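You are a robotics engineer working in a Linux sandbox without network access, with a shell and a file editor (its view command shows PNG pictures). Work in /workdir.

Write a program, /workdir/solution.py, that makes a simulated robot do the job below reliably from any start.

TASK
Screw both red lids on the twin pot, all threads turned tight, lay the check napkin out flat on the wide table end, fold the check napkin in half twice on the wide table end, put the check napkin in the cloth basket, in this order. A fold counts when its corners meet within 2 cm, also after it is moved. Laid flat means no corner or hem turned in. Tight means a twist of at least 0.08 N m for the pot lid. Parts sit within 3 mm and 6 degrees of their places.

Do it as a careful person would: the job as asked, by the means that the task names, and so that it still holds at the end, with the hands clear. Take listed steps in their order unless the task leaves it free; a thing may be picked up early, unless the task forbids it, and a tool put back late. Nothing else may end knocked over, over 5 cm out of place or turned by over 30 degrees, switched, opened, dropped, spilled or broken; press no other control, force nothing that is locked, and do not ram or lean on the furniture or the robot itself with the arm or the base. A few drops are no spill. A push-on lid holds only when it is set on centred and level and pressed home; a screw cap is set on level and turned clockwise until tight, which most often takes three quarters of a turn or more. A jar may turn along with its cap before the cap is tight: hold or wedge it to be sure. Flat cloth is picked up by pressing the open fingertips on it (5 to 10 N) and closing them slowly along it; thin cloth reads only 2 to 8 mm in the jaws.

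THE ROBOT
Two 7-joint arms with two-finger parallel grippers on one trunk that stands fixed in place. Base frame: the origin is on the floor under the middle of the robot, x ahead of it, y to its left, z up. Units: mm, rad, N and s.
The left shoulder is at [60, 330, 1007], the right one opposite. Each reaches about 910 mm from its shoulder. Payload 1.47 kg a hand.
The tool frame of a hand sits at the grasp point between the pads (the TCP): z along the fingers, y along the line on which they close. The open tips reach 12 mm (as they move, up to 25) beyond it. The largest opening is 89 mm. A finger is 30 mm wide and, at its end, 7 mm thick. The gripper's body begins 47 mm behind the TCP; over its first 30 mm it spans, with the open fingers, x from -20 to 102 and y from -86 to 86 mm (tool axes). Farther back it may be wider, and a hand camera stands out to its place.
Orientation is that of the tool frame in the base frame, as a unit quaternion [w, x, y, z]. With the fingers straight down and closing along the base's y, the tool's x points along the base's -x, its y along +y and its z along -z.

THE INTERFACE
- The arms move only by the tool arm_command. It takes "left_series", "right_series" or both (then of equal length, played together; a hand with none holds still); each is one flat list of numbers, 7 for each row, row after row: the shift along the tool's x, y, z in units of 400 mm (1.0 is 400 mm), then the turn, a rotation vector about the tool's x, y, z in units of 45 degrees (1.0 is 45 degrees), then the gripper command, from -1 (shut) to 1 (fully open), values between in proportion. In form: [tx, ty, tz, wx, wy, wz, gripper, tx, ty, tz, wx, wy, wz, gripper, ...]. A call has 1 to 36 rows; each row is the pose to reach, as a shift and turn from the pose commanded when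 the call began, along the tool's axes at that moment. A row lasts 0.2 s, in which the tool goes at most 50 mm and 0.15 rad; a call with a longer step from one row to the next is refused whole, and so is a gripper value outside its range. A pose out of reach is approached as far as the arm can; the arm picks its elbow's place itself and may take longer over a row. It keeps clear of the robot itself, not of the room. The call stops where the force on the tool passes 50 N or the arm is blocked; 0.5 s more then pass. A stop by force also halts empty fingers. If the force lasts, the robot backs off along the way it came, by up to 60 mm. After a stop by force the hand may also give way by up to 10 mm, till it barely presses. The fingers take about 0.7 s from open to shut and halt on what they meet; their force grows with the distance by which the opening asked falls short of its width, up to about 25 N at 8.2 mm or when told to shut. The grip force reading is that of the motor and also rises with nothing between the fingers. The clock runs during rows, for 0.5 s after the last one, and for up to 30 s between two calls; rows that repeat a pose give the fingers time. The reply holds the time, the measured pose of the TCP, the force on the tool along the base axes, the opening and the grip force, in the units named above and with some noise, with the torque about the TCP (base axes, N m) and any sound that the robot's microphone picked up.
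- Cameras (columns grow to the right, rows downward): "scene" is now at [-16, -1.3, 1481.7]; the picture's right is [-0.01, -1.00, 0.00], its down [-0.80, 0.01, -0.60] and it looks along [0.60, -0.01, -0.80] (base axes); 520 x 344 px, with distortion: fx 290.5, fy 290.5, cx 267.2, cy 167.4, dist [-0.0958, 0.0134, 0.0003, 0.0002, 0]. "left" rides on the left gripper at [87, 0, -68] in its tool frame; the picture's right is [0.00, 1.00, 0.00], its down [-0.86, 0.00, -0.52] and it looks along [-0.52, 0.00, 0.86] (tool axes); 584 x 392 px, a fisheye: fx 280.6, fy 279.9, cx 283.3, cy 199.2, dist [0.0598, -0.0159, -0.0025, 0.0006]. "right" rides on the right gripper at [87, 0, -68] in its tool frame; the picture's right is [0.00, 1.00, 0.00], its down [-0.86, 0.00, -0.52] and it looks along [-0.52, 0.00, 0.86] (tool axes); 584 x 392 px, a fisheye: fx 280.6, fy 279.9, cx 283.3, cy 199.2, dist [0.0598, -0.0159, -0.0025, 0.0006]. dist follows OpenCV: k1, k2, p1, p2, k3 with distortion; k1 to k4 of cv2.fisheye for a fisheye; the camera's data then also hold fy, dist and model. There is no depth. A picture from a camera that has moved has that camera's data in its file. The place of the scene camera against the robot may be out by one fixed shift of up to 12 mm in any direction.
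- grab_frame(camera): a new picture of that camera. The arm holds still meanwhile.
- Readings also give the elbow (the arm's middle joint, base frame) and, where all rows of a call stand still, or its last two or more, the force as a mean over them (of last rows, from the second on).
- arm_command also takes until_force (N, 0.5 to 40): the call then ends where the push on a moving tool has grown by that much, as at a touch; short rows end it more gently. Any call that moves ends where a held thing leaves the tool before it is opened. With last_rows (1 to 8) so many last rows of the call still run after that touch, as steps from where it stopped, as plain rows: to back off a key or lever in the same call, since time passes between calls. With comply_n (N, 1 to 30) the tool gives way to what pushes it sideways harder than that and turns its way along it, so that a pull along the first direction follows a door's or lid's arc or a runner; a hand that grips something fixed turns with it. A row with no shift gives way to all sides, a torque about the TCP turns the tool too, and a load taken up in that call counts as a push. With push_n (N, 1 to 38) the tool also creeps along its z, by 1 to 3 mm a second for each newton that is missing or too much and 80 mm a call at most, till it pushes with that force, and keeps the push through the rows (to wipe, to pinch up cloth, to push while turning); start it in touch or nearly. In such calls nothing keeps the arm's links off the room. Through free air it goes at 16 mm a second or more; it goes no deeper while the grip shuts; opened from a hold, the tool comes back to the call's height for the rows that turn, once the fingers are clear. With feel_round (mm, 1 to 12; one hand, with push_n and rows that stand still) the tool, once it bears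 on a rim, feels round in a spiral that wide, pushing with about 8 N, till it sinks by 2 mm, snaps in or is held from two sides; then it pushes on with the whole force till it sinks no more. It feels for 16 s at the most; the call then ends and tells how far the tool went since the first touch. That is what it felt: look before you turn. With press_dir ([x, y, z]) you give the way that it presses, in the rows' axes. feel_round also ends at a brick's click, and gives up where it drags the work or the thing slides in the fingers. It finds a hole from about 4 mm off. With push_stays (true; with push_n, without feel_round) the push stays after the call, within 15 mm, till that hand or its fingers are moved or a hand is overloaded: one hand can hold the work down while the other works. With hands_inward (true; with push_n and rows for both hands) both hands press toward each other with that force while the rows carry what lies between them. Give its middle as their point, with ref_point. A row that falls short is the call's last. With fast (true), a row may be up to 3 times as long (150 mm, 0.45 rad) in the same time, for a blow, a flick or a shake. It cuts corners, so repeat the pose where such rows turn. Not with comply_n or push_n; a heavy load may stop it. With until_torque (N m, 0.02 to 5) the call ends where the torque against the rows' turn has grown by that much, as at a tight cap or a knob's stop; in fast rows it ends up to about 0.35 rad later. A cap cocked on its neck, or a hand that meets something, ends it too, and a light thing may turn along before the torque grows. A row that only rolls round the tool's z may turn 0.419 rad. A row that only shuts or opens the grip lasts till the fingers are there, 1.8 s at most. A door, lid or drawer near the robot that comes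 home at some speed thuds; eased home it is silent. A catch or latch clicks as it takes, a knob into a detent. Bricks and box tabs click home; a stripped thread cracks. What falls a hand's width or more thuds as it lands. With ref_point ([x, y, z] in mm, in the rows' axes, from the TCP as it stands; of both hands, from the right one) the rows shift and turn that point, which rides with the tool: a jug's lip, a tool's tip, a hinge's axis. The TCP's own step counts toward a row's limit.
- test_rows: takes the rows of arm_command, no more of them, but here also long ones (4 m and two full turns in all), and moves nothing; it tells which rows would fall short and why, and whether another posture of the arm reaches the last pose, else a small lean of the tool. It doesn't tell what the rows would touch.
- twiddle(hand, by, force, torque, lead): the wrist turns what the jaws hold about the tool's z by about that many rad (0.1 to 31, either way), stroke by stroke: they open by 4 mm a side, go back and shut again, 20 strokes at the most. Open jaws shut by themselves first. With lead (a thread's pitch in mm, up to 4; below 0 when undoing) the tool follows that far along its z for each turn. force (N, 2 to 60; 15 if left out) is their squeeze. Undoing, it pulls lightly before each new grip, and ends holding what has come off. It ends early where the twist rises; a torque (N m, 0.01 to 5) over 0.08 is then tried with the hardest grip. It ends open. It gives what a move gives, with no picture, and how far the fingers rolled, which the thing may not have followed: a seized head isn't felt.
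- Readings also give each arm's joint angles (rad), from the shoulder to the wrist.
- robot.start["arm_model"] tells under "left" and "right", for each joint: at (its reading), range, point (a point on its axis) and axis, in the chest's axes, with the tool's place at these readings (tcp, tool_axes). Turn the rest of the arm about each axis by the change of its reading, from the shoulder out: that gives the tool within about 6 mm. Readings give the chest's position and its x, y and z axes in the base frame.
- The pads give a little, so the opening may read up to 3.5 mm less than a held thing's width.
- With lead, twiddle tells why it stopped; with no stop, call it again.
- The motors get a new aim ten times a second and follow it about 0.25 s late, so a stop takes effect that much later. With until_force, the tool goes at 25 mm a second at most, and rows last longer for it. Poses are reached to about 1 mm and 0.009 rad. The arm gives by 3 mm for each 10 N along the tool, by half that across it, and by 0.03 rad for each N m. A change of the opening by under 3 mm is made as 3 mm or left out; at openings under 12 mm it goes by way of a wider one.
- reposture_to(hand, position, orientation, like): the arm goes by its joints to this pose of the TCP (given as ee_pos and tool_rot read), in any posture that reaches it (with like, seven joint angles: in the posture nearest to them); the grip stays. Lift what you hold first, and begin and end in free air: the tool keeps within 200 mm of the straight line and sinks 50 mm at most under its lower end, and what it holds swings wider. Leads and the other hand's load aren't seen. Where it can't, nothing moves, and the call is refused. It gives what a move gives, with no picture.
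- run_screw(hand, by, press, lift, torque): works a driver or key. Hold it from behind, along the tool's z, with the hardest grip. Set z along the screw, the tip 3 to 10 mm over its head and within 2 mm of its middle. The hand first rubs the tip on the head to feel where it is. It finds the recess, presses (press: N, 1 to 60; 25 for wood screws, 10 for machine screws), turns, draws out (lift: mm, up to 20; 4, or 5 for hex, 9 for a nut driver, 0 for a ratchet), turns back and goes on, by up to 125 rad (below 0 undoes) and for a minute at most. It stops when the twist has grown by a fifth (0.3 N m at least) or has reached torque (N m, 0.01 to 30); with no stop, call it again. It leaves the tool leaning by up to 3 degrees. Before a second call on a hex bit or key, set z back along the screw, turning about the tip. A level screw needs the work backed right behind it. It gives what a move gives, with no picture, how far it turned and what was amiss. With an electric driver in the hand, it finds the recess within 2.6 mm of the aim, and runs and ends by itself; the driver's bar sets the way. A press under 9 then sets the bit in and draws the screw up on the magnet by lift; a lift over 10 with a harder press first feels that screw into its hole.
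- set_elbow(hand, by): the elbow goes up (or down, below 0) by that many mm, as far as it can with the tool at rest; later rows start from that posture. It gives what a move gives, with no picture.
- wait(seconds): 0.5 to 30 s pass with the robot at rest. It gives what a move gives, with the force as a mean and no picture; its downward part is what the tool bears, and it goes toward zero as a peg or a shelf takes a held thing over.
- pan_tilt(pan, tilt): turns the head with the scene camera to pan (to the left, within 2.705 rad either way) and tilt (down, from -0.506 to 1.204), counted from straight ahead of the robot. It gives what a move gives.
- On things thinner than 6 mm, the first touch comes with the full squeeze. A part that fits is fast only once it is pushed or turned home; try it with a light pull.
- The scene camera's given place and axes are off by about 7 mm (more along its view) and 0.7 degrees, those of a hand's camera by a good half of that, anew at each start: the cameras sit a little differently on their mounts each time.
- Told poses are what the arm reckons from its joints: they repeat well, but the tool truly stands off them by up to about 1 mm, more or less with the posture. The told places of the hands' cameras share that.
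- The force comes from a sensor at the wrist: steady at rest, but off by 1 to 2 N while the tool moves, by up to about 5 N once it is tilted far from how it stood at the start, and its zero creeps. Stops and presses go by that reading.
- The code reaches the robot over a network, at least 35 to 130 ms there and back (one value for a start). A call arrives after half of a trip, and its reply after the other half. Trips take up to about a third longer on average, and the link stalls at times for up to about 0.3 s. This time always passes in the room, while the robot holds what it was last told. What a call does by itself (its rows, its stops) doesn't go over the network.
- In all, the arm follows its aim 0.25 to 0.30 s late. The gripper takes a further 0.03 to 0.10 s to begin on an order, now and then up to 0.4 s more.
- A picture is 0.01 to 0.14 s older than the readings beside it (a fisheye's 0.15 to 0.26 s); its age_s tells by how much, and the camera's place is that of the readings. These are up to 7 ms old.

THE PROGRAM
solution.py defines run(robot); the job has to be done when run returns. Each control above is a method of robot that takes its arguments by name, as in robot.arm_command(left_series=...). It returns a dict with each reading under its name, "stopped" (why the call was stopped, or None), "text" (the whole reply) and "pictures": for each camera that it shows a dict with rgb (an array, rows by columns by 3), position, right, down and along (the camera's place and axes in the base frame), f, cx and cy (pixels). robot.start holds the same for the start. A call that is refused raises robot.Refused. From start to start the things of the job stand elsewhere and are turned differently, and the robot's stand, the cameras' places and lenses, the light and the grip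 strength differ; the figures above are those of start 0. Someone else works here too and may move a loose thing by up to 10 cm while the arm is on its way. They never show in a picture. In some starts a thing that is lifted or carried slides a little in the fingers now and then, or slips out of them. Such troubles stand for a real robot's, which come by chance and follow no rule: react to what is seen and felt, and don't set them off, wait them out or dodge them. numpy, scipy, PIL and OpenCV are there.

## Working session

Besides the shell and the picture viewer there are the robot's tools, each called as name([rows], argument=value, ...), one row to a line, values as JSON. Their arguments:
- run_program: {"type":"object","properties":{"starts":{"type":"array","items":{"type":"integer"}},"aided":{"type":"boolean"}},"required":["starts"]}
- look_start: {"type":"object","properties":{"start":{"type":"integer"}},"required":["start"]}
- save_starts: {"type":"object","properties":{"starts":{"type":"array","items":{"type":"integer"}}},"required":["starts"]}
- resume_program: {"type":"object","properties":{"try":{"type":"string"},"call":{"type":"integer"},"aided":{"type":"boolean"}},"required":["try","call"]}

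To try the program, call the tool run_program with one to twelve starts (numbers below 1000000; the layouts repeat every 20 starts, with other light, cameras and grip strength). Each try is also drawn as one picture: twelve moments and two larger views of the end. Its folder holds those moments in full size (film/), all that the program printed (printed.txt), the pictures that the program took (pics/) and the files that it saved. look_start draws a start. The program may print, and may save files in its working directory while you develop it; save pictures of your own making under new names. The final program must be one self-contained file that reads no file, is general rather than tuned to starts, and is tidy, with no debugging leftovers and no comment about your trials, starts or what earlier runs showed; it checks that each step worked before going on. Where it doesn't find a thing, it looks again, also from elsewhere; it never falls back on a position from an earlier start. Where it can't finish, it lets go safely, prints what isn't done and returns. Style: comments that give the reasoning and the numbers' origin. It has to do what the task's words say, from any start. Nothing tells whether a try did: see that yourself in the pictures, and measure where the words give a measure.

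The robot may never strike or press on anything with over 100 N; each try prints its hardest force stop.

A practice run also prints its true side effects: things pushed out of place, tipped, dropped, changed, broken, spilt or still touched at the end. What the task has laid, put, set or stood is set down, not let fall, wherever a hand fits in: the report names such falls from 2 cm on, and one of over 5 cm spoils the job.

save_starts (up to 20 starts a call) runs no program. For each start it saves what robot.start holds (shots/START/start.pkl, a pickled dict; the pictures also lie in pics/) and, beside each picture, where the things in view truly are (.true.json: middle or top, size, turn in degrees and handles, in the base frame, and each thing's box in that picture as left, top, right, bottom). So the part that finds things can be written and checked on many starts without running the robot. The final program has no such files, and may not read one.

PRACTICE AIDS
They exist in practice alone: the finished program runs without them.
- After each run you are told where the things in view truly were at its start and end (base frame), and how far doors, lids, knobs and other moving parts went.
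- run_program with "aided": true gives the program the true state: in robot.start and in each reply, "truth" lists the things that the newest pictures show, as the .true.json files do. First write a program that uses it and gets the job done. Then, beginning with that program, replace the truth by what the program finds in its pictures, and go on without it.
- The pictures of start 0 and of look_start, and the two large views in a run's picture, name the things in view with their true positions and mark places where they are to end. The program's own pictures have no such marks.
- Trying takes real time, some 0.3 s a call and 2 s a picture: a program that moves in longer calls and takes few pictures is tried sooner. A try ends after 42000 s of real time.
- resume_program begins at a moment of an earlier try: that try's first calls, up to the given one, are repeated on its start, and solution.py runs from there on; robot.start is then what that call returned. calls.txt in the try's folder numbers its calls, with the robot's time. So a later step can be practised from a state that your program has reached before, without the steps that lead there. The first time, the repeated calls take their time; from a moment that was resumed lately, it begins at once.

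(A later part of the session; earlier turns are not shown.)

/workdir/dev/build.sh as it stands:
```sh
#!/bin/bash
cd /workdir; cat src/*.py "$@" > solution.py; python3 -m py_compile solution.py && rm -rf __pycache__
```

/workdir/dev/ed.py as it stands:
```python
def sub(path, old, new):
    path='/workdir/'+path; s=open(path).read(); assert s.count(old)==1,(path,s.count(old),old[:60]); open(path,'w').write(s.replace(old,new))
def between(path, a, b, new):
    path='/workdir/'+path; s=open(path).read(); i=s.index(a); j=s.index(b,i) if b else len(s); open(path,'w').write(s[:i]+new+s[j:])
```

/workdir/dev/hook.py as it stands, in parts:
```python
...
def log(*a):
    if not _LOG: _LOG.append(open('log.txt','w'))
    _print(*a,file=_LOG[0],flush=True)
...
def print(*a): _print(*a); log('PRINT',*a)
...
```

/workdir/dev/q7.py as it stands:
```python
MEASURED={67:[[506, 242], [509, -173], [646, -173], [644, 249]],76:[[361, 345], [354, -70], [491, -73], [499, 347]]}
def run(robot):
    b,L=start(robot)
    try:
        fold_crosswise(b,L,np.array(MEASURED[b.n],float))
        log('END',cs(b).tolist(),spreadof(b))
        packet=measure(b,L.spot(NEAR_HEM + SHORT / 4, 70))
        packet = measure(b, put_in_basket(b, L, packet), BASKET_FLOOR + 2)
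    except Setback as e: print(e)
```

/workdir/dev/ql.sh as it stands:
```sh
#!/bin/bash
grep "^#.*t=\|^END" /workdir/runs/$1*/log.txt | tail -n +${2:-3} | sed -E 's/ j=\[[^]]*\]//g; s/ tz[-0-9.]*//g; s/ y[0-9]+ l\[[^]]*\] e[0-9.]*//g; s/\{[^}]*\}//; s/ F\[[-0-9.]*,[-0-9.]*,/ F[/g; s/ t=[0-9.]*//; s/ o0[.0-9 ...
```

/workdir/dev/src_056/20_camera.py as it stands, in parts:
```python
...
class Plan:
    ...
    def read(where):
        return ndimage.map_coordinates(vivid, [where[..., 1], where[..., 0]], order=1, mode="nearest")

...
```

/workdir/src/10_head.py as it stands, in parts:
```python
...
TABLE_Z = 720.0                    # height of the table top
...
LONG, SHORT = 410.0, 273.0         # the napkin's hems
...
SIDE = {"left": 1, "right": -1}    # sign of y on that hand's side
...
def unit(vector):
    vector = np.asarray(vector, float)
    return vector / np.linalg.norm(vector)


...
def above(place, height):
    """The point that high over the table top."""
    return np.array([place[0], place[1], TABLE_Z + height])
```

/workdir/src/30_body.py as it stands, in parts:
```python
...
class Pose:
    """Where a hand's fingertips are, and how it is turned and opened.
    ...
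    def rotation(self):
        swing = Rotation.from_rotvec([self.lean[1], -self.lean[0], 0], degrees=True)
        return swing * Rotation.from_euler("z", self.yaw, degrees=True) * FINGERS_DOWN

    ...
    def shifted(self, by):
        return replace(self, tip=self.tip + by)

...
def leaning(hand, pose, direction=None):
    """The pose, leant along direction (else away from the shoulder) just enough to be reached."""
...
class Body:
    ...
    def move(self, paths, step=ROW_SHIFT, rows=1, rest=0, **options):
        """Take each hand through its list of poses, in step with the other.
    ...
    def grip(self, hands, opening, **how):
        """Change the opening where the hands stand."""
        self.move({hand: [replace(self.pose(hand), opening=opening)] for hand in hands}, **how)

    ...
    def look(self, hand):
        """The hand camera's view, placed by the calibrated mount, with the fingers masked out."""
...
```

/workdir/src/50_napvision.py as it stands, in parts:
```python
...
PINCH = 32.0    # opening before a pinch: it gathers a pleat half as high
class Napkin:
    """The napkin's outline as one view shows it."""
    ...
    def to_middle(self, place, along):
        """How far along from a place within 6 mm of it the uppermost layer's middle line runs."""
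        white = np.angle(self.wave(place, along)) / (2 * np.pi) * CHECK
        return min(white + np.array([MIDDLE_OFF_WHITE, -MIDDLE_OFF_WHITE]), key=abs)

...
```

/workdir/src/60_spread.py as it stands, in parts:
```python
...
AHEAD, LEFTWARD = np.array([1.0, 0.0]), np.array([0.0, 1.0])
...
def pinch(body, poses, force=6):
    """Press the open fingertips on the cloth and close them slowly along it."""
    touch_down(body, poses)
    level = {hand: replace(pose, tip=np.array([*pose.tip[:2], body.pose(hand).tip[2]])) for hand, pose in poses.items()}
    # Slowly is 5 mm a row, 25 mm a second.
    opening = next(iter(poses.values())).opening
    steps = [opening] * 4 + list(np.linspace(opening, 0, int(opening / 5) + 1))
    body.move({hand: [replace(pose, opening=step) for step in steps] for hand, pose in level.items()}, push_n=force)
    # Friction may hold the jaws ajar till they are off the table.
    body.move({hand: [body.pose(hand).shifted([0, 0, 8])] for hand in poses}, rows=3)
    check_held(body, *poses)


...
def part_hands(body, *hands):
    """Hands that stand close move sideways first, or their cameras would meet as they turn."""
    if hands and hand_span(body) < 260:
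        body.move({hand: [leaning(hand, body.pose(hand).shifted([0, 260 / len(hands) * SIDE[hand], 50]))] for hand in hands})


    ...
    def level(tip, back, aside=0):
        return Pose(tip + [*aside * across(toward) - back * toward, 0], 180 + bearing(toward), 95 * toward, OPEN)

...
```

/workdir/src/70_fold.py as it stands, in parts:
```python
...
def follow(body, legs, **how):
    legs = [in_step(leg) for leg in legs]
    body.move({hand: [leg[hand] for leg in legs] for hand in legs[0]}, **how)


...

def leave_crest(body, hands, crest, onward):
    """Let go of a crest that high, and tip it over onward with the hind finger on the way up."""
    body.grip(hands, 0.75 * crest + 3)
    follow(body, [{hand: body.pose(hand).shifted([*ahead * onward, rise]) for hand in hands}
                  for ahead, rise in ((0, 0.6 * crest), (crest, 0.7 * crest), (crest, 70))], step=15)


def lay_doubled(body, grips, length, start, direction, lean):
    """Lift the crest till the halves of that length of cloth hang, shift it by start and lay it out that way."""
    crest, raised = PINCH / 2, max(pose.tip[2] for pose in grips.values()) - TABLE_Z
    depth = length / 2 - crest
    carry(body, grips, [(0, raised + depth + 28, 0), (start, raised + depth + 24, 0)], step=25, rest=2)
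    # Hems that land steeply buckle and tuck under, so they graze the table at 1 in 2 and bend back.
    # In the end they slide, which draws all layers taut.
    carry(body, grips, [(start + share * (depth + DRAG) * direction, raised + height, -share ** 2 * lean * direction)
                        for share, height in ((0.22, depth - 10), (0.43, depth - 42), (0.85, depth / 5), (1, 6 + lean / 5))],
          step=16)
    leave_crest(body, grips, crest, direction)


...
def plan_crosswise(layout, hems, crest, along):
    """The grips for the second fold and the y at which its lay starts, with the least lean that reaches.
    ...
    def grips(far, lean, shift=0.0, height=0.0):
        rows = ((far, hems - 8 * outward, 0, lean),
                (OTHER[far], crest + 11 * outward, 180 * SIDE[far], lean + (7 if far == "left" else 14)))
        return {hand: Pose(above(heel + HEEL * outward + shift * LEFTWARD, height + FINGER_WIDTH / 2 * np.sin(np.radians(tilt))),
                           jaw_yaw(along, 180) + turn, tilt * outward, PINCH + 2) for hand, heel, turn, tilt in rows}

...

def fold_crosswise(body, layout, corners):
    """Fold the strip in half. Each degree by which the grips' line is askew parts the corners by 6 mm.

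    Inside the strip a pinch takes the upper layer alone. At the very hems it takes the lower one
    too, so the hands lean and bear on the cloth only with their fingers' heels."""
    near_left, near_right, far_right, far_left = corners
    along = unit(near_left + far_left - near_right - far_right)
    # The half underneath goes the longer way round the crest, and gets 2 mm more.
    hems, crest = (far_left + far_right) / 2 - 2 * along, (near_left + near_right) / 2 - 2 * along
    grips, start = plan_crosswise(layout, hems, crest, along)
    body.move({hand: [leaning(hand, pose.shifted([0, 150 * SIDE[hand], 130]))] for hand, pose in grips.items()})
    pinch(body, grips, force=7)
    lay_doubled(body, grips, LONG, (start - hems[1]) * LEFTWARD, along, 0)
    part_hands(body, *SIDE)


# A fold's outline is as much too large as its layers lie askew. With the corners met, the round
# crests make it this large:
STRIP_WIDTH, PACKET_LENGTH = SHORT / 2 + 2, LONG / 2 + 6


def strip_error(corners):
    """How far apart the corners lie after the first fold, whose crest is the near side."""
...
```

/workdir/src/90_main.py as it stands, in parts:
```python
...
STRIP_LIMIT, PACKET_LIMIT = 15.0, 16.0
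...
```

```bash
cd /workdir
python3 - <<'P'
exec(open('/workdir/dev/ed.py').read())
between('src/70_fold.py','def leave_crest','def lay_doubled','''def press_crest(body, hands, floor, onward):
    """Let go of the standing crest, and press it over onward with the shut fingers.

    While it stands the layers go round a bend, which leaves each 5 mm shorter than the one above."""
    body.grip(hands, 15)
    poses = {hand: body.pose(hand) for hand in hands}
    follow(body, [{hand: pose.shifted(pose.rotation.apply([0, 0, -26])) for hand, pose in poses.items()}], step=9)
    for ahead, height, step in ((-14, 30, 9), (14, 3, 6), (14, 80, 25)):
        follow(body, [{hand: Pose(above(pose.tip[:2] + ahead * onward, floor + height), pose.yaw, pose.lean)
                       for hand, pose in poses.items()}], step=step)


''')
sub('src/70_fold.py','''    crest, raised = PINCH / 2, max(pose.tip[2] for pose in grips.values()) - TABLE_Z
    depth = length / 2 - crest
''','''    depth, raised = (length - PINCH) / 2, max(pose.tip[2] for pose in grips.values()) - TABLE_Z
''')
sub('src/70_fold.py','    leave_crest(body, grips, crest, direction)','    press_crest(body, grips, raised, direction)')
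sub('src/70_fold.py','(far, hems - 8 * outward, 0, lean)','(far, hems - 19 * outward, 0, lean)')
sub('src/70_fold.py','crest + 11 * outward','crest + 3 * outward')
sub('src/70_fold.py','tilt * outward, PINCH + 2)','tilt * outward, PINCH)')
between('src/70_fold.py','def fold_crosswise','# A fold\'s outline','''def fold_crosswise(body, layout, corners):
    """Fold the strip in half.

    A light, flat pinch takes the upper layer alone. The leaning fingers bear on their heels,
    and pressed hard these drive the lower layer too."""
    near_left, near_right, far_right, far_left = corners
    along = unit(near_left + far_left - near_right - far_right)
    hems, crest = (far_left + far_right) / 2, (near_left + near_right) / 2
    grips, start = plan_crosswise(layout, hems, crest, along)
    body.move({hand: [leaning(hand, pose.shifted(by)) for by in ([0, 150 * SIDE[hand], 130], [0, 0, 100], [0, 0, 45])]
               for hand, pose in grips.items()}, rest=2)
    # Each degree by which the grips' line is askew parts the corners by 6 mm, so each hand
    # centres itself on the checks under it.
    for hand, pose in grips.items():
        by = Napkin(body.look(hand), pose.tip, 90, TABLE_Z + 3).to_middle(pose.tip[:2], along)
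        grips[hand] = pose.shifted([*by * along, 0])
    pinch(body, grips, force=13)
    lay_doubled(body, grips, LONG, (start - hems[1]) * LEFTWARD, along, 0)
    part_hands(body, *SIDE)


''')
sub('src/60_spread.py','''    # Slowly is 5 mm a row, 25 mm a second.
    opening = next(iter(poses.values())).opening
    steps = [opening] * 4 + list(np.linspace(opening, 0, int(opening / 5) + 1))
    body.move({hand: [replace(pose, opening=step) for step in steps] for hand, pose in level.items()}, push_n=force)
    # Friction may hold the jaws ajar till they are off the table.
    body.move({hand: [body.pose(hand).shifted([0, 0, 8])] for hand in poses}, rows=3)
''','''    # Slowly is under 5 mm a row, 25 mm a second.
    openings = [PINCH] * 5 + list(np.linspace(PINCH, 0, 8))
    body.move({hand: [replace(pose, opening=opening) for opening in openings] for hand, pose in level.items()}, push_n=force)
    # Friction may hold the jaws ajar till they are off the table; each newton has bent the arm by 0.8 mm.
    body.move({hand: [body.pose(hand).shifted([0, 0, 3 + 0.8 * force])] for hand in poses}, rows=3)
''')
P
grep -n "leave_crest\|pinch(body" src/*.py dev/hook.py
cat >> dev/hook.py <<'E'
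_tm=Napkin.to_middle
def _tm2(n,p,a):
    r=_tm(n,p,a); log('MIDDLE',np.round(p).tolist(),round(r,1)); return r
Napkin.to_middle=_tm2
E
dev/rb.sh '060_start67:164' dev/q7.py
```

```text
src/60_spread.py:58:def pinch(body, poses, force=6):
src/60_spread.py:156:            return pinch(body, {hand: pose})
src/60_spread.py:260:    pinch(body, {hand: napkin.pinch_near(layout, hand, end, square, 180 + 90 * SIDE[hand]) for hand, end in ends.items()})
src/70_fold.py:80:    pinch(body, grips)
src/70_fold.py:126:    pinch(body, grips, force=13)[(67, 355.0)]
```

resume_program(try="060_start67", call=164, aided=true)

```text
start 67: the program ran to its end; ended at 438 s after 33 calls; force stops 0; side effects: none; picture: runs/089_start67/film.png
truly, at the start (base frame, mm): twin pot middle [690.0, -310.0, 759.0], turned -90.0 degrees; pot lid middle [585.0, -265.0, 731.0], turned -90.0 degrees; pot lid middle [585.0, -355.0, 731.0], turned -90.0 degrees; check napkin middle [681.0, 20.0, 739.0], its own corners [[618.0, 74.0, 724.0], [660.0, -60.0, 731.0], [633.0, -91.0, 738.0], [725.0, 94.0, 721.0]], 30% lying open; wide table end top [665.0, 0.0, 720.0], turned 90.0 degrees; cloth basket top [643.0, 409.0, 724.0], turned -89.0 degrees; dish cloth middle [581.0, -601.0, 723.0], its own corners [[644.0, -657.0, 721.0], [645.0, -650.0, 723.0], [642.0, -650.0, 724.0], [639.0, -655.0, 725.0]], 27% lying open; cloth basket middle [643.0, 409.0, 737.0], turned -89.0 degrees; food container middle [760.0, -590.0, 746.0], turned 94.0 degrees
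truly, at the end (base frame, mm): twin pot middle [692.0, -311.0, 759.0], turned -94.0 degrees; pot lid middle [695.0, -270.0, 790.0], turned -98.0 degrees; pot lid middle [690.0, -352.0, 790.0], turned -94.0 degrees; check napkin middle [639.0, 407.0, 726.0], its own corners [[705.0, 307.0, 730.0], [701.0, 306.0, 729.0], [697.0, 304.0, 730.0], [703.0, 310.0, 728.0]], 26% lying open; wide table end top [665.0, 0.0, 720.0], turned 90.0 degrees; cloth basket top [643.0, 409.0, 724.0], turned -89.0 degrees; cloth basket middle [643.0, 409.0, 737.0], turned -89.0 degrees; pastry brush middle [795.0, 540.0, 726.0], turned -94.0 degrees; dish cloth middle [581.0, -601.0, 723.0], its own corners [[644.0, -657.0, 721.0], [645.0, -650.0, 723.0], [642.0, -650.0, 724.0], [639.0, -655.0, 725.0]], 27% lying open; pot tray middle [637.0, -311.0, 726.0], turned -90.0 degrees
```

```bash
cd /workdir; dev/ql.sh 089 4; grep "^MEAS\|^TRUE\|^MIDDLE\|^PLAN\|^PRINT" runs/089*/log.txt
```

```text
#6 L[644.7,30.9,4.5] op3.6 F[15.0] R[530.6,37.6,5.2] op4.8 F[13.6] | [[656,224,721],[644,-159,721],[643,-160,722],[658,218,721]] top736
#7 L[642.1,33.2,6.8] op2.4 F[1.1] R[528.4,35.0,9.4] op3.6 F[0.0] | [[654,224,721],[645,-159,721],[643,-160,722],[655,218,721]] top739
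#8 L[637,-56,218] op2.4 F[0.6] R[522,-56,219] op3.6 F[-0.2] | [[645,-42,741],[639,-60,740],[640,-64,743],[644,-39,747]] top949
#9 L[636.1,191.9,12.3] op2.4 F[0.9] R[521.0,193.7,12.4] op3.6 F[0.1] | [[648,7,724],[643,2,722],[640,-1,726],[650,19,726]] top742
#10 L[636.1,192.2,12.2] op14.4 F[0.7] R[520.7,193.5,11.0] op14.8 F[-0.1] | [[648,6,724],[643,1,721],[641,-2,726],[650,19,726]] top742
#11 L[629,192,37] op14.4 F[0.8] R[511,193,36] op14.8 F[0.0] | [[648,6,724],[643,1,721],[641,-1,726],[650,19,726]] top743
#12 L[637,179,36] op0.0 F[1.1] R[521,180,35] op0.0 F[0.0] | [[648,6,724],[643,1,721],[641,-1,726],[650,19,726]] top743
#13 L[635.9,206.0,9.1] op0.0 F[1.3] R[521.1,206.9,8.7] op0.0 F[0.1] | [[649,9,724],[645,7,723],[644,7,726],[651,21,726]] top732
#14 L[636,206,85] op0.0 F[1.2] R[521,207,85] op0.0 F[-0.7] | [[649,8,724],[645,6,723],[644,7,726],[651,21,726]] top736
#15 L[636,336,136] op0.0 F[0.8] R[520,78,135] op0.0 F[-0.1] | [[649,8,724],[645,6,723],[644,7,726],[651,21,726]] top736
END [[649.0, 8.0, 724.0], [645.0, 6.0, 723.0], [644.0, 7.0, 726.0], [651.0, 21.0, 726.0]] [4.6, 5.5, 13.3, 3.3, 16.4, 15.7]
#16 L[537,95,266] op88.8 F[1.3] R[349,-441,240] op88.8 F[-0.2] | [[649,8,724],[645,6,723],[644,7,726],[651,21,726]] top736
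#18 reposture left [-0.703, -0.03, 1.204, 2.005, -0.133, 0.911, 0.572] [0.166, -0.01, 0.344, 2.004, -0.166, 0.916, 0.592] 
#19 L[528,87,287] op88.8 F[0.3] R[351,-439,239] op88.8 F[0.0] | [[649,8,724],[645,6,723],[644,7,726],[651,21,726]] top736
#21 L[593,415,254] op88.8 F[0.8] | [[649,8,724],[645,6,723],[644,7,726],[651,21,726]] top736
#23 L[576,204,50] op24.0 F[0.6] | [[649,8,724],[645,6,723],[644,7,726],[651,21,726]] top736
#24 L[574.0,204.8,8.9] op24.0 F[0.8] | [[649,8,724],[645,6,723],[644,7,726],[651,21,726]] top736
#25 L[575.2,198.7,6.0] op2.8 F[3.0] | [[649,8,724],[645,6,723],[645,7,726],[651,21,726]] top740
#26 L[574,211,19] op2.8 F[0.5] | [[650,21,724],[645,19,723],[645,19,726],[651,33,726]] top749
#27 L[637.4,501.6,11.8] op2.8 F[0.1] | [[705,307,730],[701,306,729],[698,304,730],[703,310,728]] top743
#28 L[637.4,501.6,11.8] op19.6 F[-0.1] | [[705,307,730],[701,306,729],[697,304,730],[703,310,728]] top739
#29 L[637,502,82] op19.6 F[0.2] | [[705,307,730],[701,306,729],[697,304,730],[703,310,728]] top739
#30 L[608,410,266] op88.8 F[0.5] R[350,-440,240] op88.8 F[0.0] | [[705,307,730],[701,306,729],[697,304,730],[703,310,728]] top739
#32 L[603,391,287] op88.8 F[0.2] R[350,-440,240] op88.8 F[0.0] | [[705,307,730],[701,306,729],[697,304,730],[703,310,728]] top739
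PLAN {'left': [15.0, 0.0], 'right': [22.0, 0.0]} -52
MIDDLE [638.0, 38.0] -4.1
MIDDLE [522.0, 35.0] 0.2
MEAS [[505, 214], [509, 2], [651, 4], [645, 218]] [211.5, 142.3, 213.5, 139.7] strip 8.6 packet 7.3
TRUE [[649, 8, 724], [645, 6, 723], [644, 7, 726], [651, 21, 726]] [4.6, 5.5, 13.3, 3.3, 16.4, 15.7] top 736.0 0.26
MEAS [[566, 518], [560, 306], [705, 301], [709, 515]] [212.6, 145.2, 214.9, 142.8] strip 13.9 packet 12.2
TRUE [[705, 307, 730], [701, 306, 729], [697, 304, 730], [703, 310, 728]] [4.2, 8.5, 4.1, 4.6, 4.6, 8.7] top 739.0 0.26
```

```bash
cd /workdir
cat > dev/full.py <<'E'
ROUNDS=2; STRIP_LIMIT,PACKET_LIMIT=18,24
_run=run
def run(robot):
    f=robot.pan_tilt
    def g(**k): _N[0]+=1; return f(**k)
    robot.pan_tilt=g
    _run(robot); print('real',round(_time.time()-_T0))
E
dev/build.sh dev/hook.py dev/full.py; cp -r src dev/src_090
```

```text
(no output)
```

run_program(starts=[80,81,82,83,86,87,89,91,92,93,96,99], aided=true)

```text
start 80: the program ran to its end; ended at 533 s after 220 calls; force stops 0; side effects: none; picture: runs/090_start80/film.png
truly, at the start (base frame, mm): twin pot middle [602.0, -281.0, 759.0], turned -98.0 degrees; pot lid middle [504.0, -222.0, 731.0], turned -98.0 degrees; pot lid middle [491.0, -311.0, 731.0], turned -98.0 degrees; check napkin middle [581.0, 20.0, 739.0], its own corners [[518.0, 74.0, 724.0], [560.0, -60.0, 731.0], [533.0, -91.0, 738.0], [625.0, 94.0, 721.0]], 30% lying open; wide table end top [565.0, 0.0, 720.0], turned 90.0 degrees; cloth basket top [538.0, 342.0, 724.0], turned -94.0 degrees; cloth basket middle [538.0, 342.0, 737.0], turned -94.0 degrees; pot tray middle [547.0, -274.0, 726.0], turned -98.0 degrees
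truly, at the end (base frame, mm): twin pot middle [618.0, -292.0, 759.0], turned -92.0 degrees; pot lid middle [619.0, -251.0, 790.0], turned -91.0 degrees; pot lid middle [616.0, -333.0, 790.0], turned -92.0 degrees; check napkin middle [537.0, 377.0, 726.0], its own corners [[597.0, 275.0, 731.0], [596.0, 275.0, 732.0], [595.0, 274.0, 739.0], [598.0, 277.0, 730.0]], 26% lying open; wide table end top [565.0, 0.0, 720.0], turned 90.0 degrees; cloth basket top [542.0, 378.0, 724.0], turned -92.0 degrees; cloth basket middle [542.0, 378.0, 737.0], turned -92.0 degrees; dish cloth middle [481.0, -601.0, 723.0], its own corners [[544.0, -657.0, 721.0], [545.0, -650.0, 723.0], [542.0, -650.0, 724.0], [539.0, -655.0, 725.0]], 27% lying open; pot tray middle [559.0, -293.0, 726.0], turned -90.0 degrees; food container middle [660.0, -590.0, 746.0], turned 94.0 degrees; pastry brush middle [695.0, 540.0, 726.0], turned -94.0 degrees
done
real 2493

start 81: the program ran to its end; ended at 772 s after 316 calls; force stops 0; side effects: none; picture: runs/090_start81/film.png
truly, at the start (base frame, mm): twin pot middle [733.0, -419.0, 759.0], turned -90.0 degrees; pot lid middle [627.0, -375.0, 731.0], turned -90.0 degrees; pot lid middle [628.0, -465.0, 731.0], turned -90.0 degrees; check napkin middle [731.0, -79.0, 739.0], its own corners [[668.0, -26.0, 724.0], [710.0, -160.0, 731.0], [683.0, -190.0, 738.0], [775.0, -6.0, 721.0]], 30% lying open; wide table end top [715.0, -100.0, 720.0], turned 90.0 degrees; cloth basket top [667.0, 238.0, 724.0], turned -89.0 degrees; dish cloth middle [631.0, -701.0, 723.0], its own corners [[694.0, -757.0, 721.0], [695.0, -750.0, 723.0], [692.0, -750.0, 724.0], [689.0, -755.0, 725.0]], 27% lying open
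truly, at the end (base frame, mm): twin pot middle [739.0, -420.0, 759.0], turned -92.0 degrees; pot lid middle [740.0, -379.0, 790.0], turned -91.0 degrees; pot lid middle [738.0, -461.0, 790.0], turned -92.0 degrees; check napkin middle [609.0, -45.0, 729.0], its own corners [[594.0, -130.0, 735.0], [576.0, -165.0, 722.0], [691.0, -137.0, 721.0], [689.0, -130.0, 721.0]], 31% lying open; wide table end top [715.0, -100.0, 720.0], turned 90.0 degrees; cloth basket top [666.0, 261.0, 724.0], turned -90.0 degrees; pot tray middle [681.0, -420.0, 726.0], turned -90.0 degrees; cloth basket middle [666.0, 261.0, 737.0], turned -90.0 degrees
napkin: the arm fell short
napkin: after the second fold the corners lie some 141 mm apart
not done: folding the napkin into the basket (no round came out right)
real 3465

start 82: the program ran to its end; ended at 811 s after 331 calls; force stops 0; side effects: none; picture: runs/090_start82/film.png
truly, at the start (base frame, mm): twin pot middle [538.0, -239.0, 759.0], turned -95.0 degrees; pot lid middle [438.0, -184.0, 731.0], turned -95.0 degrees; pot lid middle [429.0, -274.0, 731.0], turned -95.0 degrees; check napkin middle [531.0, 70.0, 739.0], its own corners [[468.0, 124.0, 724.0], [510.0, -10.0, 731.0], [483.0, -41.0, 738.0], [575.0, 144.0, 721.0]], 30% lying open; wide table end top [515.0, 50.0, 720.0], turned 90.0 degrees; cloth basket top [478.0, 394.0, 724.0], turned -101.0 degrees; cloth basket middle [478.0, 394.0, 737.0], turned -101.0 degrees; pot tray middle [483.0, -234.0, 726.0], turned -95.0 degrees
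truly, at the end (base frame, mm): twin pot middle [552.0, -255.0, 759.0], turned -90.0 degrees; pot lid middle [552.0, -214.0, 790.0], turned -90.0 degrees; pot lid middle [552.0, -296.0, 790.0], turned -90.0 degrees; check napkin middle [438.0, 49.0, 722.0], its own corners [[502.0, 253.0, 723.0], [488.0, -163.0, 721.0], [491.0, -162.0, 725.0], [502.0, 252.0, 723.0]], 50% lying open; wide table end top [515.0, 50.0, 720.0], turned 90.0 degrees; cloth basket top [484.0, 432.0, 724.0], turned -99.0 degrees; cloth basket middle [484.0, 432.0, 737.0], turned -99.0 degrees; dish cloth middle [431.0, -551.0, 723.0], its own corners [[494.0, -607.0, 721.0], [495.0, -600.0, 723.0], [492.0, -600.0, 724.0], [489.0, -605.0, 725.0]], 27% lying open; pot tray middle [494.0, -257.0, 726.0], turned -89.0 degrees; food container middle [610.0, -540.0, 746.0], turned 94.0 degrees; pastry brush middle [645.0, 590.0, 726.0], turned -94.0 degrees
napkin: after the second fold the corners lie some 117 mm apart
napkin: after the first fold the corners lie some 116 mm apart
not done: folding the napkin into the basket (no round came out right)
real 3575

start 83: the program ran to its end; ended at 461 s after 195 calls; force stops 0; side effects: none; picture: runs/090_start83/film.png
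truly, at the start (base frame, mm): twin pot middle [687.0, -292.0, 759.0], turned -94.0 degrees; pot lid middle [586.0, -240.0, 731.0], turned -94.0 degrees; pot lid middle [579.0, -330.0, 731.0], turned -94.0 degrees; check napkin middle [681.0, 21.0, 739.0], its own corners [[618.0, 74.0, 724.0], [660.0, -60.0, 731.0], [633.0, -90.0, 738.0], [725.0, 94.0, 721.0]], 30% lying open; wide table end top [665.0, 0.0, 720.0], turned 90.0 degrees; cloth basket top [609.0, 397.0, 724.0], turned -94.0 degrees; dish cloth middle [581.0, -601.0, 723.0], its own corners [[644.0, -657.0, 721.0], [645.0, -650.0, 723.0], [642.0, -650.0, 724.0], [639.0, -655.0, 725.0]], 27% lying open; food container middle [760.0, -590.0, 746.0], turned 94.0 degrees
truly, at the end (base frame, mm): twin pot middle [692.0, -292.0, 759.0], turned -96.0 degrees; pot lid middle [697.0, -251.0, 790.0], turned -94.0 degrees; pot lid middle [688.0, -333.0, 790.0], turned -97.0 degrees; check napkin middle [605.0, 394.0, 726.0], its own corners [[664.0, 290.0, 729.0], [659.0, 290.0, 730.0], [661.0, 288.0, 731.0], [665.0, 292.0, 728.0]], 26% lying open; wide table end top [665.0, 0.0, 720.0], turned 90.0 degrees; cloth basket top [609.0, 397.0, 724.0], turned -94.0 degrees; cloth basket middle [609.0, 397.0, 737.0], turned -94.0 degrees; dish cloth middle [581.0, -601.0, 723.0], its own corners [[644.0, -657.0, 721.0], [645.0, -650.0, 723.0], [642.0, -650.0, 724.0], [639.0, -655.0, 725.0]], 27% lying open; pot tray middle [635.0, -289.0, 726.0], turned -94.0 degrees
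done
real 2053

start 86: the program ran to its end; ended at 739 s after 310 calls; force stops 0; side effects: none; picture: runs/090_start86/film.png
truly, at the start (base frame, mm): twin pot middle [631.0, -406.0, 759.0], turned -96.0 degrees; pot lid middle [531.0, -349.0, 731.0], turned -96.0 degrees; pot lid middle [521.0, -439.0, 731.0], turned -96.0 degrees; check napkin middle [631.0, -80.0, 739.0], its own corners [[568.0, -26.0, 724.0], [610.0, -160.0, 731.0], [583.0, -190.0, 738.0], [675.0, -6.0, 721.0]], 30% lying open; wide table end top [615.0, -100.0, 720.0], turned 90.0 degrees; cloth basket top [566.0, 297.0, 724.0], turned -86.0 degrees; pot tray middle [576.0, -400.0, 726.0], turned -96.0 degrees; cloth basket middle [566.0, 297.0, 737.0], turned -86.0 degrees
truly, at the end (base frame, mm): twin pot middle [634.0, -407.0, 759.0], turned -97.0 degrees; pot lid middle [639.0, -366.0, 790.0], turned -92.0 degrees; pot lid middle [629.0, -448.0, 790.0], turned -97.0 degrees; check napkin middle [540.0, 31.0, 723.0], its own corners [[604.0, -68.0, 730.0], [606.0, -66.0, 730.0], [608.0, -67.0, 731.0], [608.0, -59.0, 727.0]], 26% lying open; wide table end top [615.0, -100.0, 720.0], turned 90.0 degrees; cloth basket top [571.0, 300.0, 724.0], turned -85.0 degrees; pot tray middle [578.0, -400.0, 726.0], turned -97.0 degrees; cloth basket middle [571.0, 300.0, 737.0], turned -85.0 degrees; dish cloth middle [531.0, -701.0, 723.0], its own corners [[594.0, -757.0, 721.0], [595.0, -750.0, 723.0], [592.0, -750.0, 724.0], [589.0, -755.0, 725.0]], 27% lying open
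napkin: after the second fold the corners lie some 45 mm apart
napkin: no room or reach for a pinch
not done: folding the napkin into the basket (no round came out right)
real 3394

start 87: the program ran to its end; ended at 487 s after 202 calls; force stops 0; side effects: none; picture: runs/090_start87/film.png
truly, at the start (base frame, mm): twin pot middle [690.0, -310.0, 759.0], turned -90.0 degrees; pot lid middle [585.0, -265.0, 731.0], turned -90.0 degrees; pot lid middle [585.0, -355.0, 731.0], turned -90.0 degrees; check napkin middle [681.0, 21.0, 739.0], its own corners [[618.0, 74.0, 724.0], [660.0, -60.0, 731.0], [633.0, -90.0, 738.0], [725.0, 94.0, 721.0]], 30% lying open; wide table end top [665.0, 0.0, 720.0], turned 90.0 degrees; cloth basket top [643.0, 409.0, 724.0], turned -89.0 degrees; dish cloth middle [581.0, -601.0, 723.0], its own corners [[644.0, -657.0, 721.0], [645.0, -650.0, 723.0], [642.0, -650.0, 724.0], [639.0, -655.0, 725.0]], 27% lying open; food container middle [760.0, -590.0, 746.0], turned 94.0 degrees
truly, at the end (base frame, mm): twin pot middle [693.0, -310.0, 759.0], turned -91.0 degrees; pot lid middle [694.0, -269.0, 790.0], turned -91.0 degrees; pot lid middle [693.0, -351.0, 790.0], turned -91.0 degrees; check napkin middle [639.0, 409.0, 726.0], its own corners [[704.0, 306.0, 730.0], [699.0, 306.0, 729.0], [698.0, 304.0, 732.0], [702.0, 308.0, 728.0]], 26% lying open; wide table end top [665.0, 0.0, 720.0], turned 90.0 degrees; cloth basket top [643.0, 409.0, 724.0], turned -89.0 degrees; dish cloth middle [581.0, -601.0, 723.0], its own corners [[644.0, -657.0, 721.0], [645.0, -650.0, 723.0], [642.0, -650.0, 724.0], [639.0, -655.0, 725.0]], 27% lying open; cloth basket middle [643.0, 409.0, 737.0], turned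 -89.0 degrees; pot tray middle [637.0, -310.0, 726.0], turned -90.0 degrees
done
real 2164

start 89: the program ran to its end; ended at 681 s after 277 calls; force stops 0; side effects: none; picture: runs/090_start89/film.png
truly, at the start (base frame, mm): twin pot middle [682.0, -280.0, 759.0], turned -107.0 degrees; pot lid middle [595.0, -206.0, 731.0], turned -107.0 degrees; pot lid middle [569.0, -292.0, 731.0], turned -107.0 degrees; check napkin middle [681.0, 70.0, 739.0], its own corners [[618.0, 124.0, 724.0], [660.0, -10.0, 731.0], [633.0, -41.0, 738.0], [725.0, 144.0, 721.0]], 30% lying open; wide table end top [665.0, 50.0, 720.0], turned 90.0 degrees; cloth basket top [616.0, 480.0, 724.0], turned -97.0 degrees; cloth basket middle [616.0, 480.0, 737.0], turned -97.0 degrees; pot tray middle [630.0, -264.0, 726.0], turned -107.0 degrees; pastry brush middle [795.0, 590.0, 726.0], turned -94.0 degrees
truly, at the end (base frame, mm): twin pot middle [686.0, -281.0, 759.0], turned -109.0 degrees; pot lid middle [699.0, -242.0, 790.0], turned -108.0 degrees; pot lid middle [672.0, -319.0, 790.0], turned -109.0 degrees; check napkin middle [552.0, 103.0, 725.0], its own corners [[531.0, -26.0, 721.0], [523.0, -21.0, 722.0], [642.0, 14.0, 722.0], [641.0, 18.0, 721.0]], 32% lying open; wide table end top [665.0, 50.0, 720.0], turned 90.0 degrees; cloth basket top [616.0, 480.0, 724.0], turned -97.0 degrees; dish cloth middle [581.0, -551.0, 723.0], its own corners [[644.0, -607.0, 721.0], [645.0, -600.0, 723.0], [642.0, -600.0, 724.0], [639.0, -605.0, 725.0]], 27% lying open; cloth basket middle [616.0, 480.0, 737.0], turned -97.0 degrees; pot tray middle [632.0, -264.0, 726.0], turned -107.0 degrees
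napkin: after the second fold the corners lie some 88 mm apart
napkin: after the second fold the corners lie some 154 mm apart
not done: folding the napkin into the basket (no round came out right)
real 3023

start 91: the program ran to its end; ended at 814 s after 334 calls; force stops 0; side effects: none; picture: runs/090_start91/film.png
truly, at the start (base frame, mm): twin pot middle [638.0, -282.0, 759.0], turned -86.0 degrees; pot lid middle [531.0, -244.0, 731.0], turned -86.0 degrees; pot lid middle [536.0, -334.0, 731.0], turned -86.0 degrees; check napkin middle [631.0, 20.0, 739.0], its own corners [[568.0, 74.0, 724.0], [610.0, -60.0, 731.0], [583.0, -90.0, 738.0], [675.0, 94.0, 721.0]], 30% lying open; wide table end top [615.0, 0.0, 720.0], turned 90.0 degrees; cloth basket top [590.0, 350.0, 724.0], turned -92.0 degrees; pot tray middle [583.0, -286.0, 726.0], turned -86.0 degrees
truly, at the end (base frame, mm): twin pot middle [641.0, -291.0, 759.0], turned -90.0 degrees; pot lid middle [641.0, -250.0, 790.0], turned -88.0 degrees; pot lid middle [641.0, -332.0, 790.0], turned -90.0 degrees; check napkin middle [580.0, 28.0, 721.0], its own corners [[714.0, 237.0, 723.0], [718.0, -178.0, 721.0], [446.0, -182.0, 724.0], [448.0, 226.0, 726.0]], 100% lying open; wide table end top [615.0, 0.0, 720.0], turned 90.0 degrees; cloth basket top [593.0, 386.0, 724.0], turned -90.0 degrees; cloth basket middle [593.0, 386.0, 737.0], turned -90.0 degrees; dish cloth middle [531.0, -601.0, 723.0], its own corners [[594.0, -657.0, 721.0], [595.0, -650.0, 723.0], [592.0, -650.0, 724.0], [589.0, -655.0, 725.0]], 27% lying open; pot tray middle [586.0, -296.0, 726.0], turned -86.0 degrees
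napkin: a finger landed on something
napkin: no room to press a corner
napkin: a corner doesn't come to lie flat
not done: folding the napkin into the basket (no round came out right)
real 3796

start 92: the program ran to its end; ended at 435 s after 193 calls; force stops 0; side effects: none; picture: runs/090_start92/film.png
truly, at the start (base frame, mm): twin pot middle [591.0, -294.0, 759.0], turned -93.0 degrees; pot lid middle [488.0, -244.0, 731.0], turned -93.0 degrees; pot lid middle [484.0, -334.0, 731.0], turned -93.0 degrees; check napkin middle [581.0, 20.0, 739.0], its own corners [[518.0, 74.0, 724.0], [560.0, -60.0, 731.0], [533.0, -91.0, 738.0], [625.0, 94.0, 721.0]], 30% lying open; wide table end top [565.0, 0.0, 720.0], turned 90.0 degrees; cloth basket top [530.0, 357.0, 724.0], turned -83.0 degrees; pot tray middle [536.0, -291.0, 726.0], turned -93.0 degrees; cloth basket middle [530.0, 357.0, 737.0], turned -83.0 degrees
truly, at the end (base frame, mm): twin pot middle [594.0, -294.0, 759.0], turned -94.0 degrees; pot lid middle [597.0, -253.0, 790.0], turned -93.0 degrees; pot lid middle [591.0, -335.0, 790.0], turned -93.0 degrees; check napkin middle [525.0, 393.0, 727.0], its own corners [[599.0, 297.0, 730.0], [596.0, 299.0, 731.0], [599.0, 306.0, 736.0], [596.0, 302.0, 729.0]], 25% lying open; wide table end top [565.0, 0.0, 720.0], turned 90.0 degrees; cloth basket top [526.0, 396.0, 724.0], turned -86.0 degrees; cloth basket middle [526.0, 396.0, 737.0], turned -86.0 degrees; dish cloth middle [481.0, -601.0, 723.0], its own corners [[544.0, -657.0, 721.0], [545.0, -650.0, 723.0], [542.0, -650.0, 724.0], [539.0, -655.0, 725.0]], 27% lying open; pot tray middle [538.0, -291.0, 726.0], turned -93.0 degrees; food container middle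 [660.0, -590.0, 746.0], turned 94.0 degrees; pastry brush middle [695.0, 540.0, 726.0], turned -94.0 degrees
lids: a round outline is hidden
done
real 1893

start 93: the program ran to its end; ended at 718 s after 305 calls; force stops 0; side effects: none; picture: runs/090_start93/film.png
truly, at the start (base frame, mm): twin pot middle [536.0, -323.0, 759.0], turned -87.0 degrees; pot lid middle [429.0, -284.0, 731.0], turned -87.0 degrees; pot lid middle [434.0, -374.0, 731.0], turned -87.0 degrees; check napkin middle [531.0, 20.0, 739.0], its own corners [[468.0, 74.0, 724.0], [510.0, -60.0, 731.0], [483.0, -91.0, 738.0], [575.0, 94.0, 721.0]], 30% lying open; wide table end top [515.0, 0.0, 720.0], turned 90.0 degrees; cloth basket top [476.0, 331.0, 724.0], turned -88.0 degrees; cloth basket middle [476.0, 331.0, 737.0], turned -88.0 degrees; pot tray middle [481.0, -326.0, 726.0], turned -87.0 degrees
truly, at the end (base frame, mm): twin pot middle [540.0, -323.0, 759.0], turned -88.0 degrees; pot lid middle [539.0, -282.0, 790.0], turned -88.0 degrees; pot lid middle [541.0, -364.0, 790.0], turned -88.0 degrees; check napkin middle [409.0, 88.0, 725.0], its own corners [[492.0, 1.0, 721.0], [488.0, -4.0, 721.0], [422.0, -31.0, 725.0], [400.0, -20.0, 730.0]], 30% lying open; wide table end top [515.0, 0.0, 720.0], turned 90.0 degrees; cloth basket top [473.0, 360.0, 724.0], turned -89.0 degrees; cloth basket middle [473.0, 360.0, 737.0], turned -89.0 degrees; pot tray middle [483.0, -326.0, 726.0], turned -87.0 degrees; dish cloth middle [431.0, -601.0, 723.0], its own corners [[494.0, -657.0, 721.0], [495.0, -650.0, 723.0], [492.0, -650.0, 724.0], [489.0, -655.0, 725.0]], 27% lying open; food container middle [610.0, -590.0, 746.0], turned 94.0 degrees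; pastry brush middle [645.0, 540.0, 726.0], turned -94.0 degrees
napkin: no room or reach for a pinch
napkin: after the second fold the corners lie some 99 mm apart
not done: folding the napkin into the basket (no round came out right)
real 3263

start 96: the program ran to its end; ended at 764 s after 312 calls; force stops 0; side effects: none; picture: runs/090_start96/film.png
truly, at the start (base frame, mm): twin pot middle [533.0, -192.0, 759.0], turned -85.0 degrees; pot lid middle [425.0, -155.0, 731.0], turned -85.0 degrees; pot lid middle [432.0, -245.0, 731.0], turned -85.0 degrees; check napkin middle [531.0, 120.0, 739.0], its own corners [[468.0, 174.0, 724.0], [510.0, 40.0, 731.0], [483.0, 9.0, 738.0], [575.0, 194.0, 721.0]], 30% lying open; wide table end top [515.0, 100.0, 720.0], turned 90.0 degrees; cloth basket top [443.0, 497.0, 724.0], turned -91.0 degrees; pot tray middle [478.0, -196.0, 726.0], turned -85.0 degrees; cloth basket middle [443.0, 497.0, 737.0], turned -91.0 degrees
truly, at the end (base frame, mm): twin pot middle [537.0, -190.0, 759.0], turned -86.0 degrees; pot lid middle [534.0, -149.0, 790.0], turned -86.0 degrees; pot lid middle [540.0, -231.0, 790.0], turned -89.0 degrees; check napkin middle [434.0, 113.0, 723.0], its own corners [[495.0, 7.0, 724.0], [491.0, 8.0, 725.0], [498.0, 12.0, 727.0], [497.0, 21.0, 725.0]], 26% lying open; wide table end top [515.0, 100.0, 720.0], turned 90.0 degrees; cloth basket top [443.0, 497.0, 724.0], turned -91.0 degrees; cloth basket middle [443.0, 497.0, 737.0], turned -91.0 degrees; dish cloth middle [431.0, -501.0, 723.0], its own corners [[494.0, -557.0, 721.0], [495.0, -550.0, 723.0], [492.0, -550.0, 724.0], [489.0, -555.0, 725.0]], 27% lying open; food container middle [610.0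, -490.0, 746.0], turned 94.0 degrees; pot tray middle [480.0, -196.0, 726.0], turned -86.0 degrees; pastry brush middle [645.0, 640.0, 726.0], turned -94.0 degrees
lids: the lid has slid in the fingers
napkin: the basket is not in full view
napkin: the basket is not in full view
not done: folding the napkin into the basket (no round came out right)
real 3417

start 99: the program ran to its end; ended at 435 s after 194 calls; force stops 0; side effects: none; picture: runs/090_start99/film.png
truly, at the start (base frame, mm): twin pot middle [590.0, -360.0, 759.0], turned -90.0 degrees; pot lid middle [485.0, -315.0, 731.0], turned -90.0 degrees; pot lid middle [485.0, -405.0, 731.0], turned -90.0 degrees; check napkin middle [581.0, -30.0, 739.0], its own corners [[518.0, 24.0, 724.0], [560.0, -110.0, 731.0], [533.0, -141.0, 738.0], [625.0, 44.0, 721.0]], 30% lying open; wide table end top [565.0, -50.0, 720.0], turned 90.0 degrees; cloth basket top [511.0, 367.0, 724.0], turned -84.0 degrees; pot tray middle [535.0, -360.0, 726.0], turned -90.0 degrees; cloth basket middle [511.0, 367.0, 737.0], turned -84.0 degrees
truly, at the end (base frame, mm): twin pot middle [593.0, -359.0, 759.0], turned -91.0 degrees; pot lid middle [593.0, -318.0, 790.0], turned -91.0 degrees; pot lid middle [592.0, -400.0, 790.0], turned -91.0 degrees; check napkin middle [509.0, 366.0, 726.0], its own corners [[583.0, 276.0, 725.0], [585.0, 277.0, 730.0], [587.0, 274.0, 728.0], [574.0, 283.0, 730.0]], 26% lying open; wide table end top [565.0, -50.0, 720.0], turned 90.0 degrees; cloth basket top [511.0, 367.0, 724.0], turned -84.0 degrees; cloth basket middle [511.0, 367.0, 737.0], turned -84.0 degrees; pot tray middle [537.0, -360.0, 726.0], turned -90.0 degrees; dish cloth middle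 [481.0, -651.0, 723.0], its own corners [[544.0, -707.0, 721.0], [545.0, -700.0, 723.0], [542.0, -700.0, 724.0], [539.0, -705.0, 725.0]], 27% lying open; pastry brush middle [695.0, 490.0, 726.0], turned -94.0 degrees; food container middle [660.0, -640.0, 746.0], turned 94.0 degrees
done
real 2036
```

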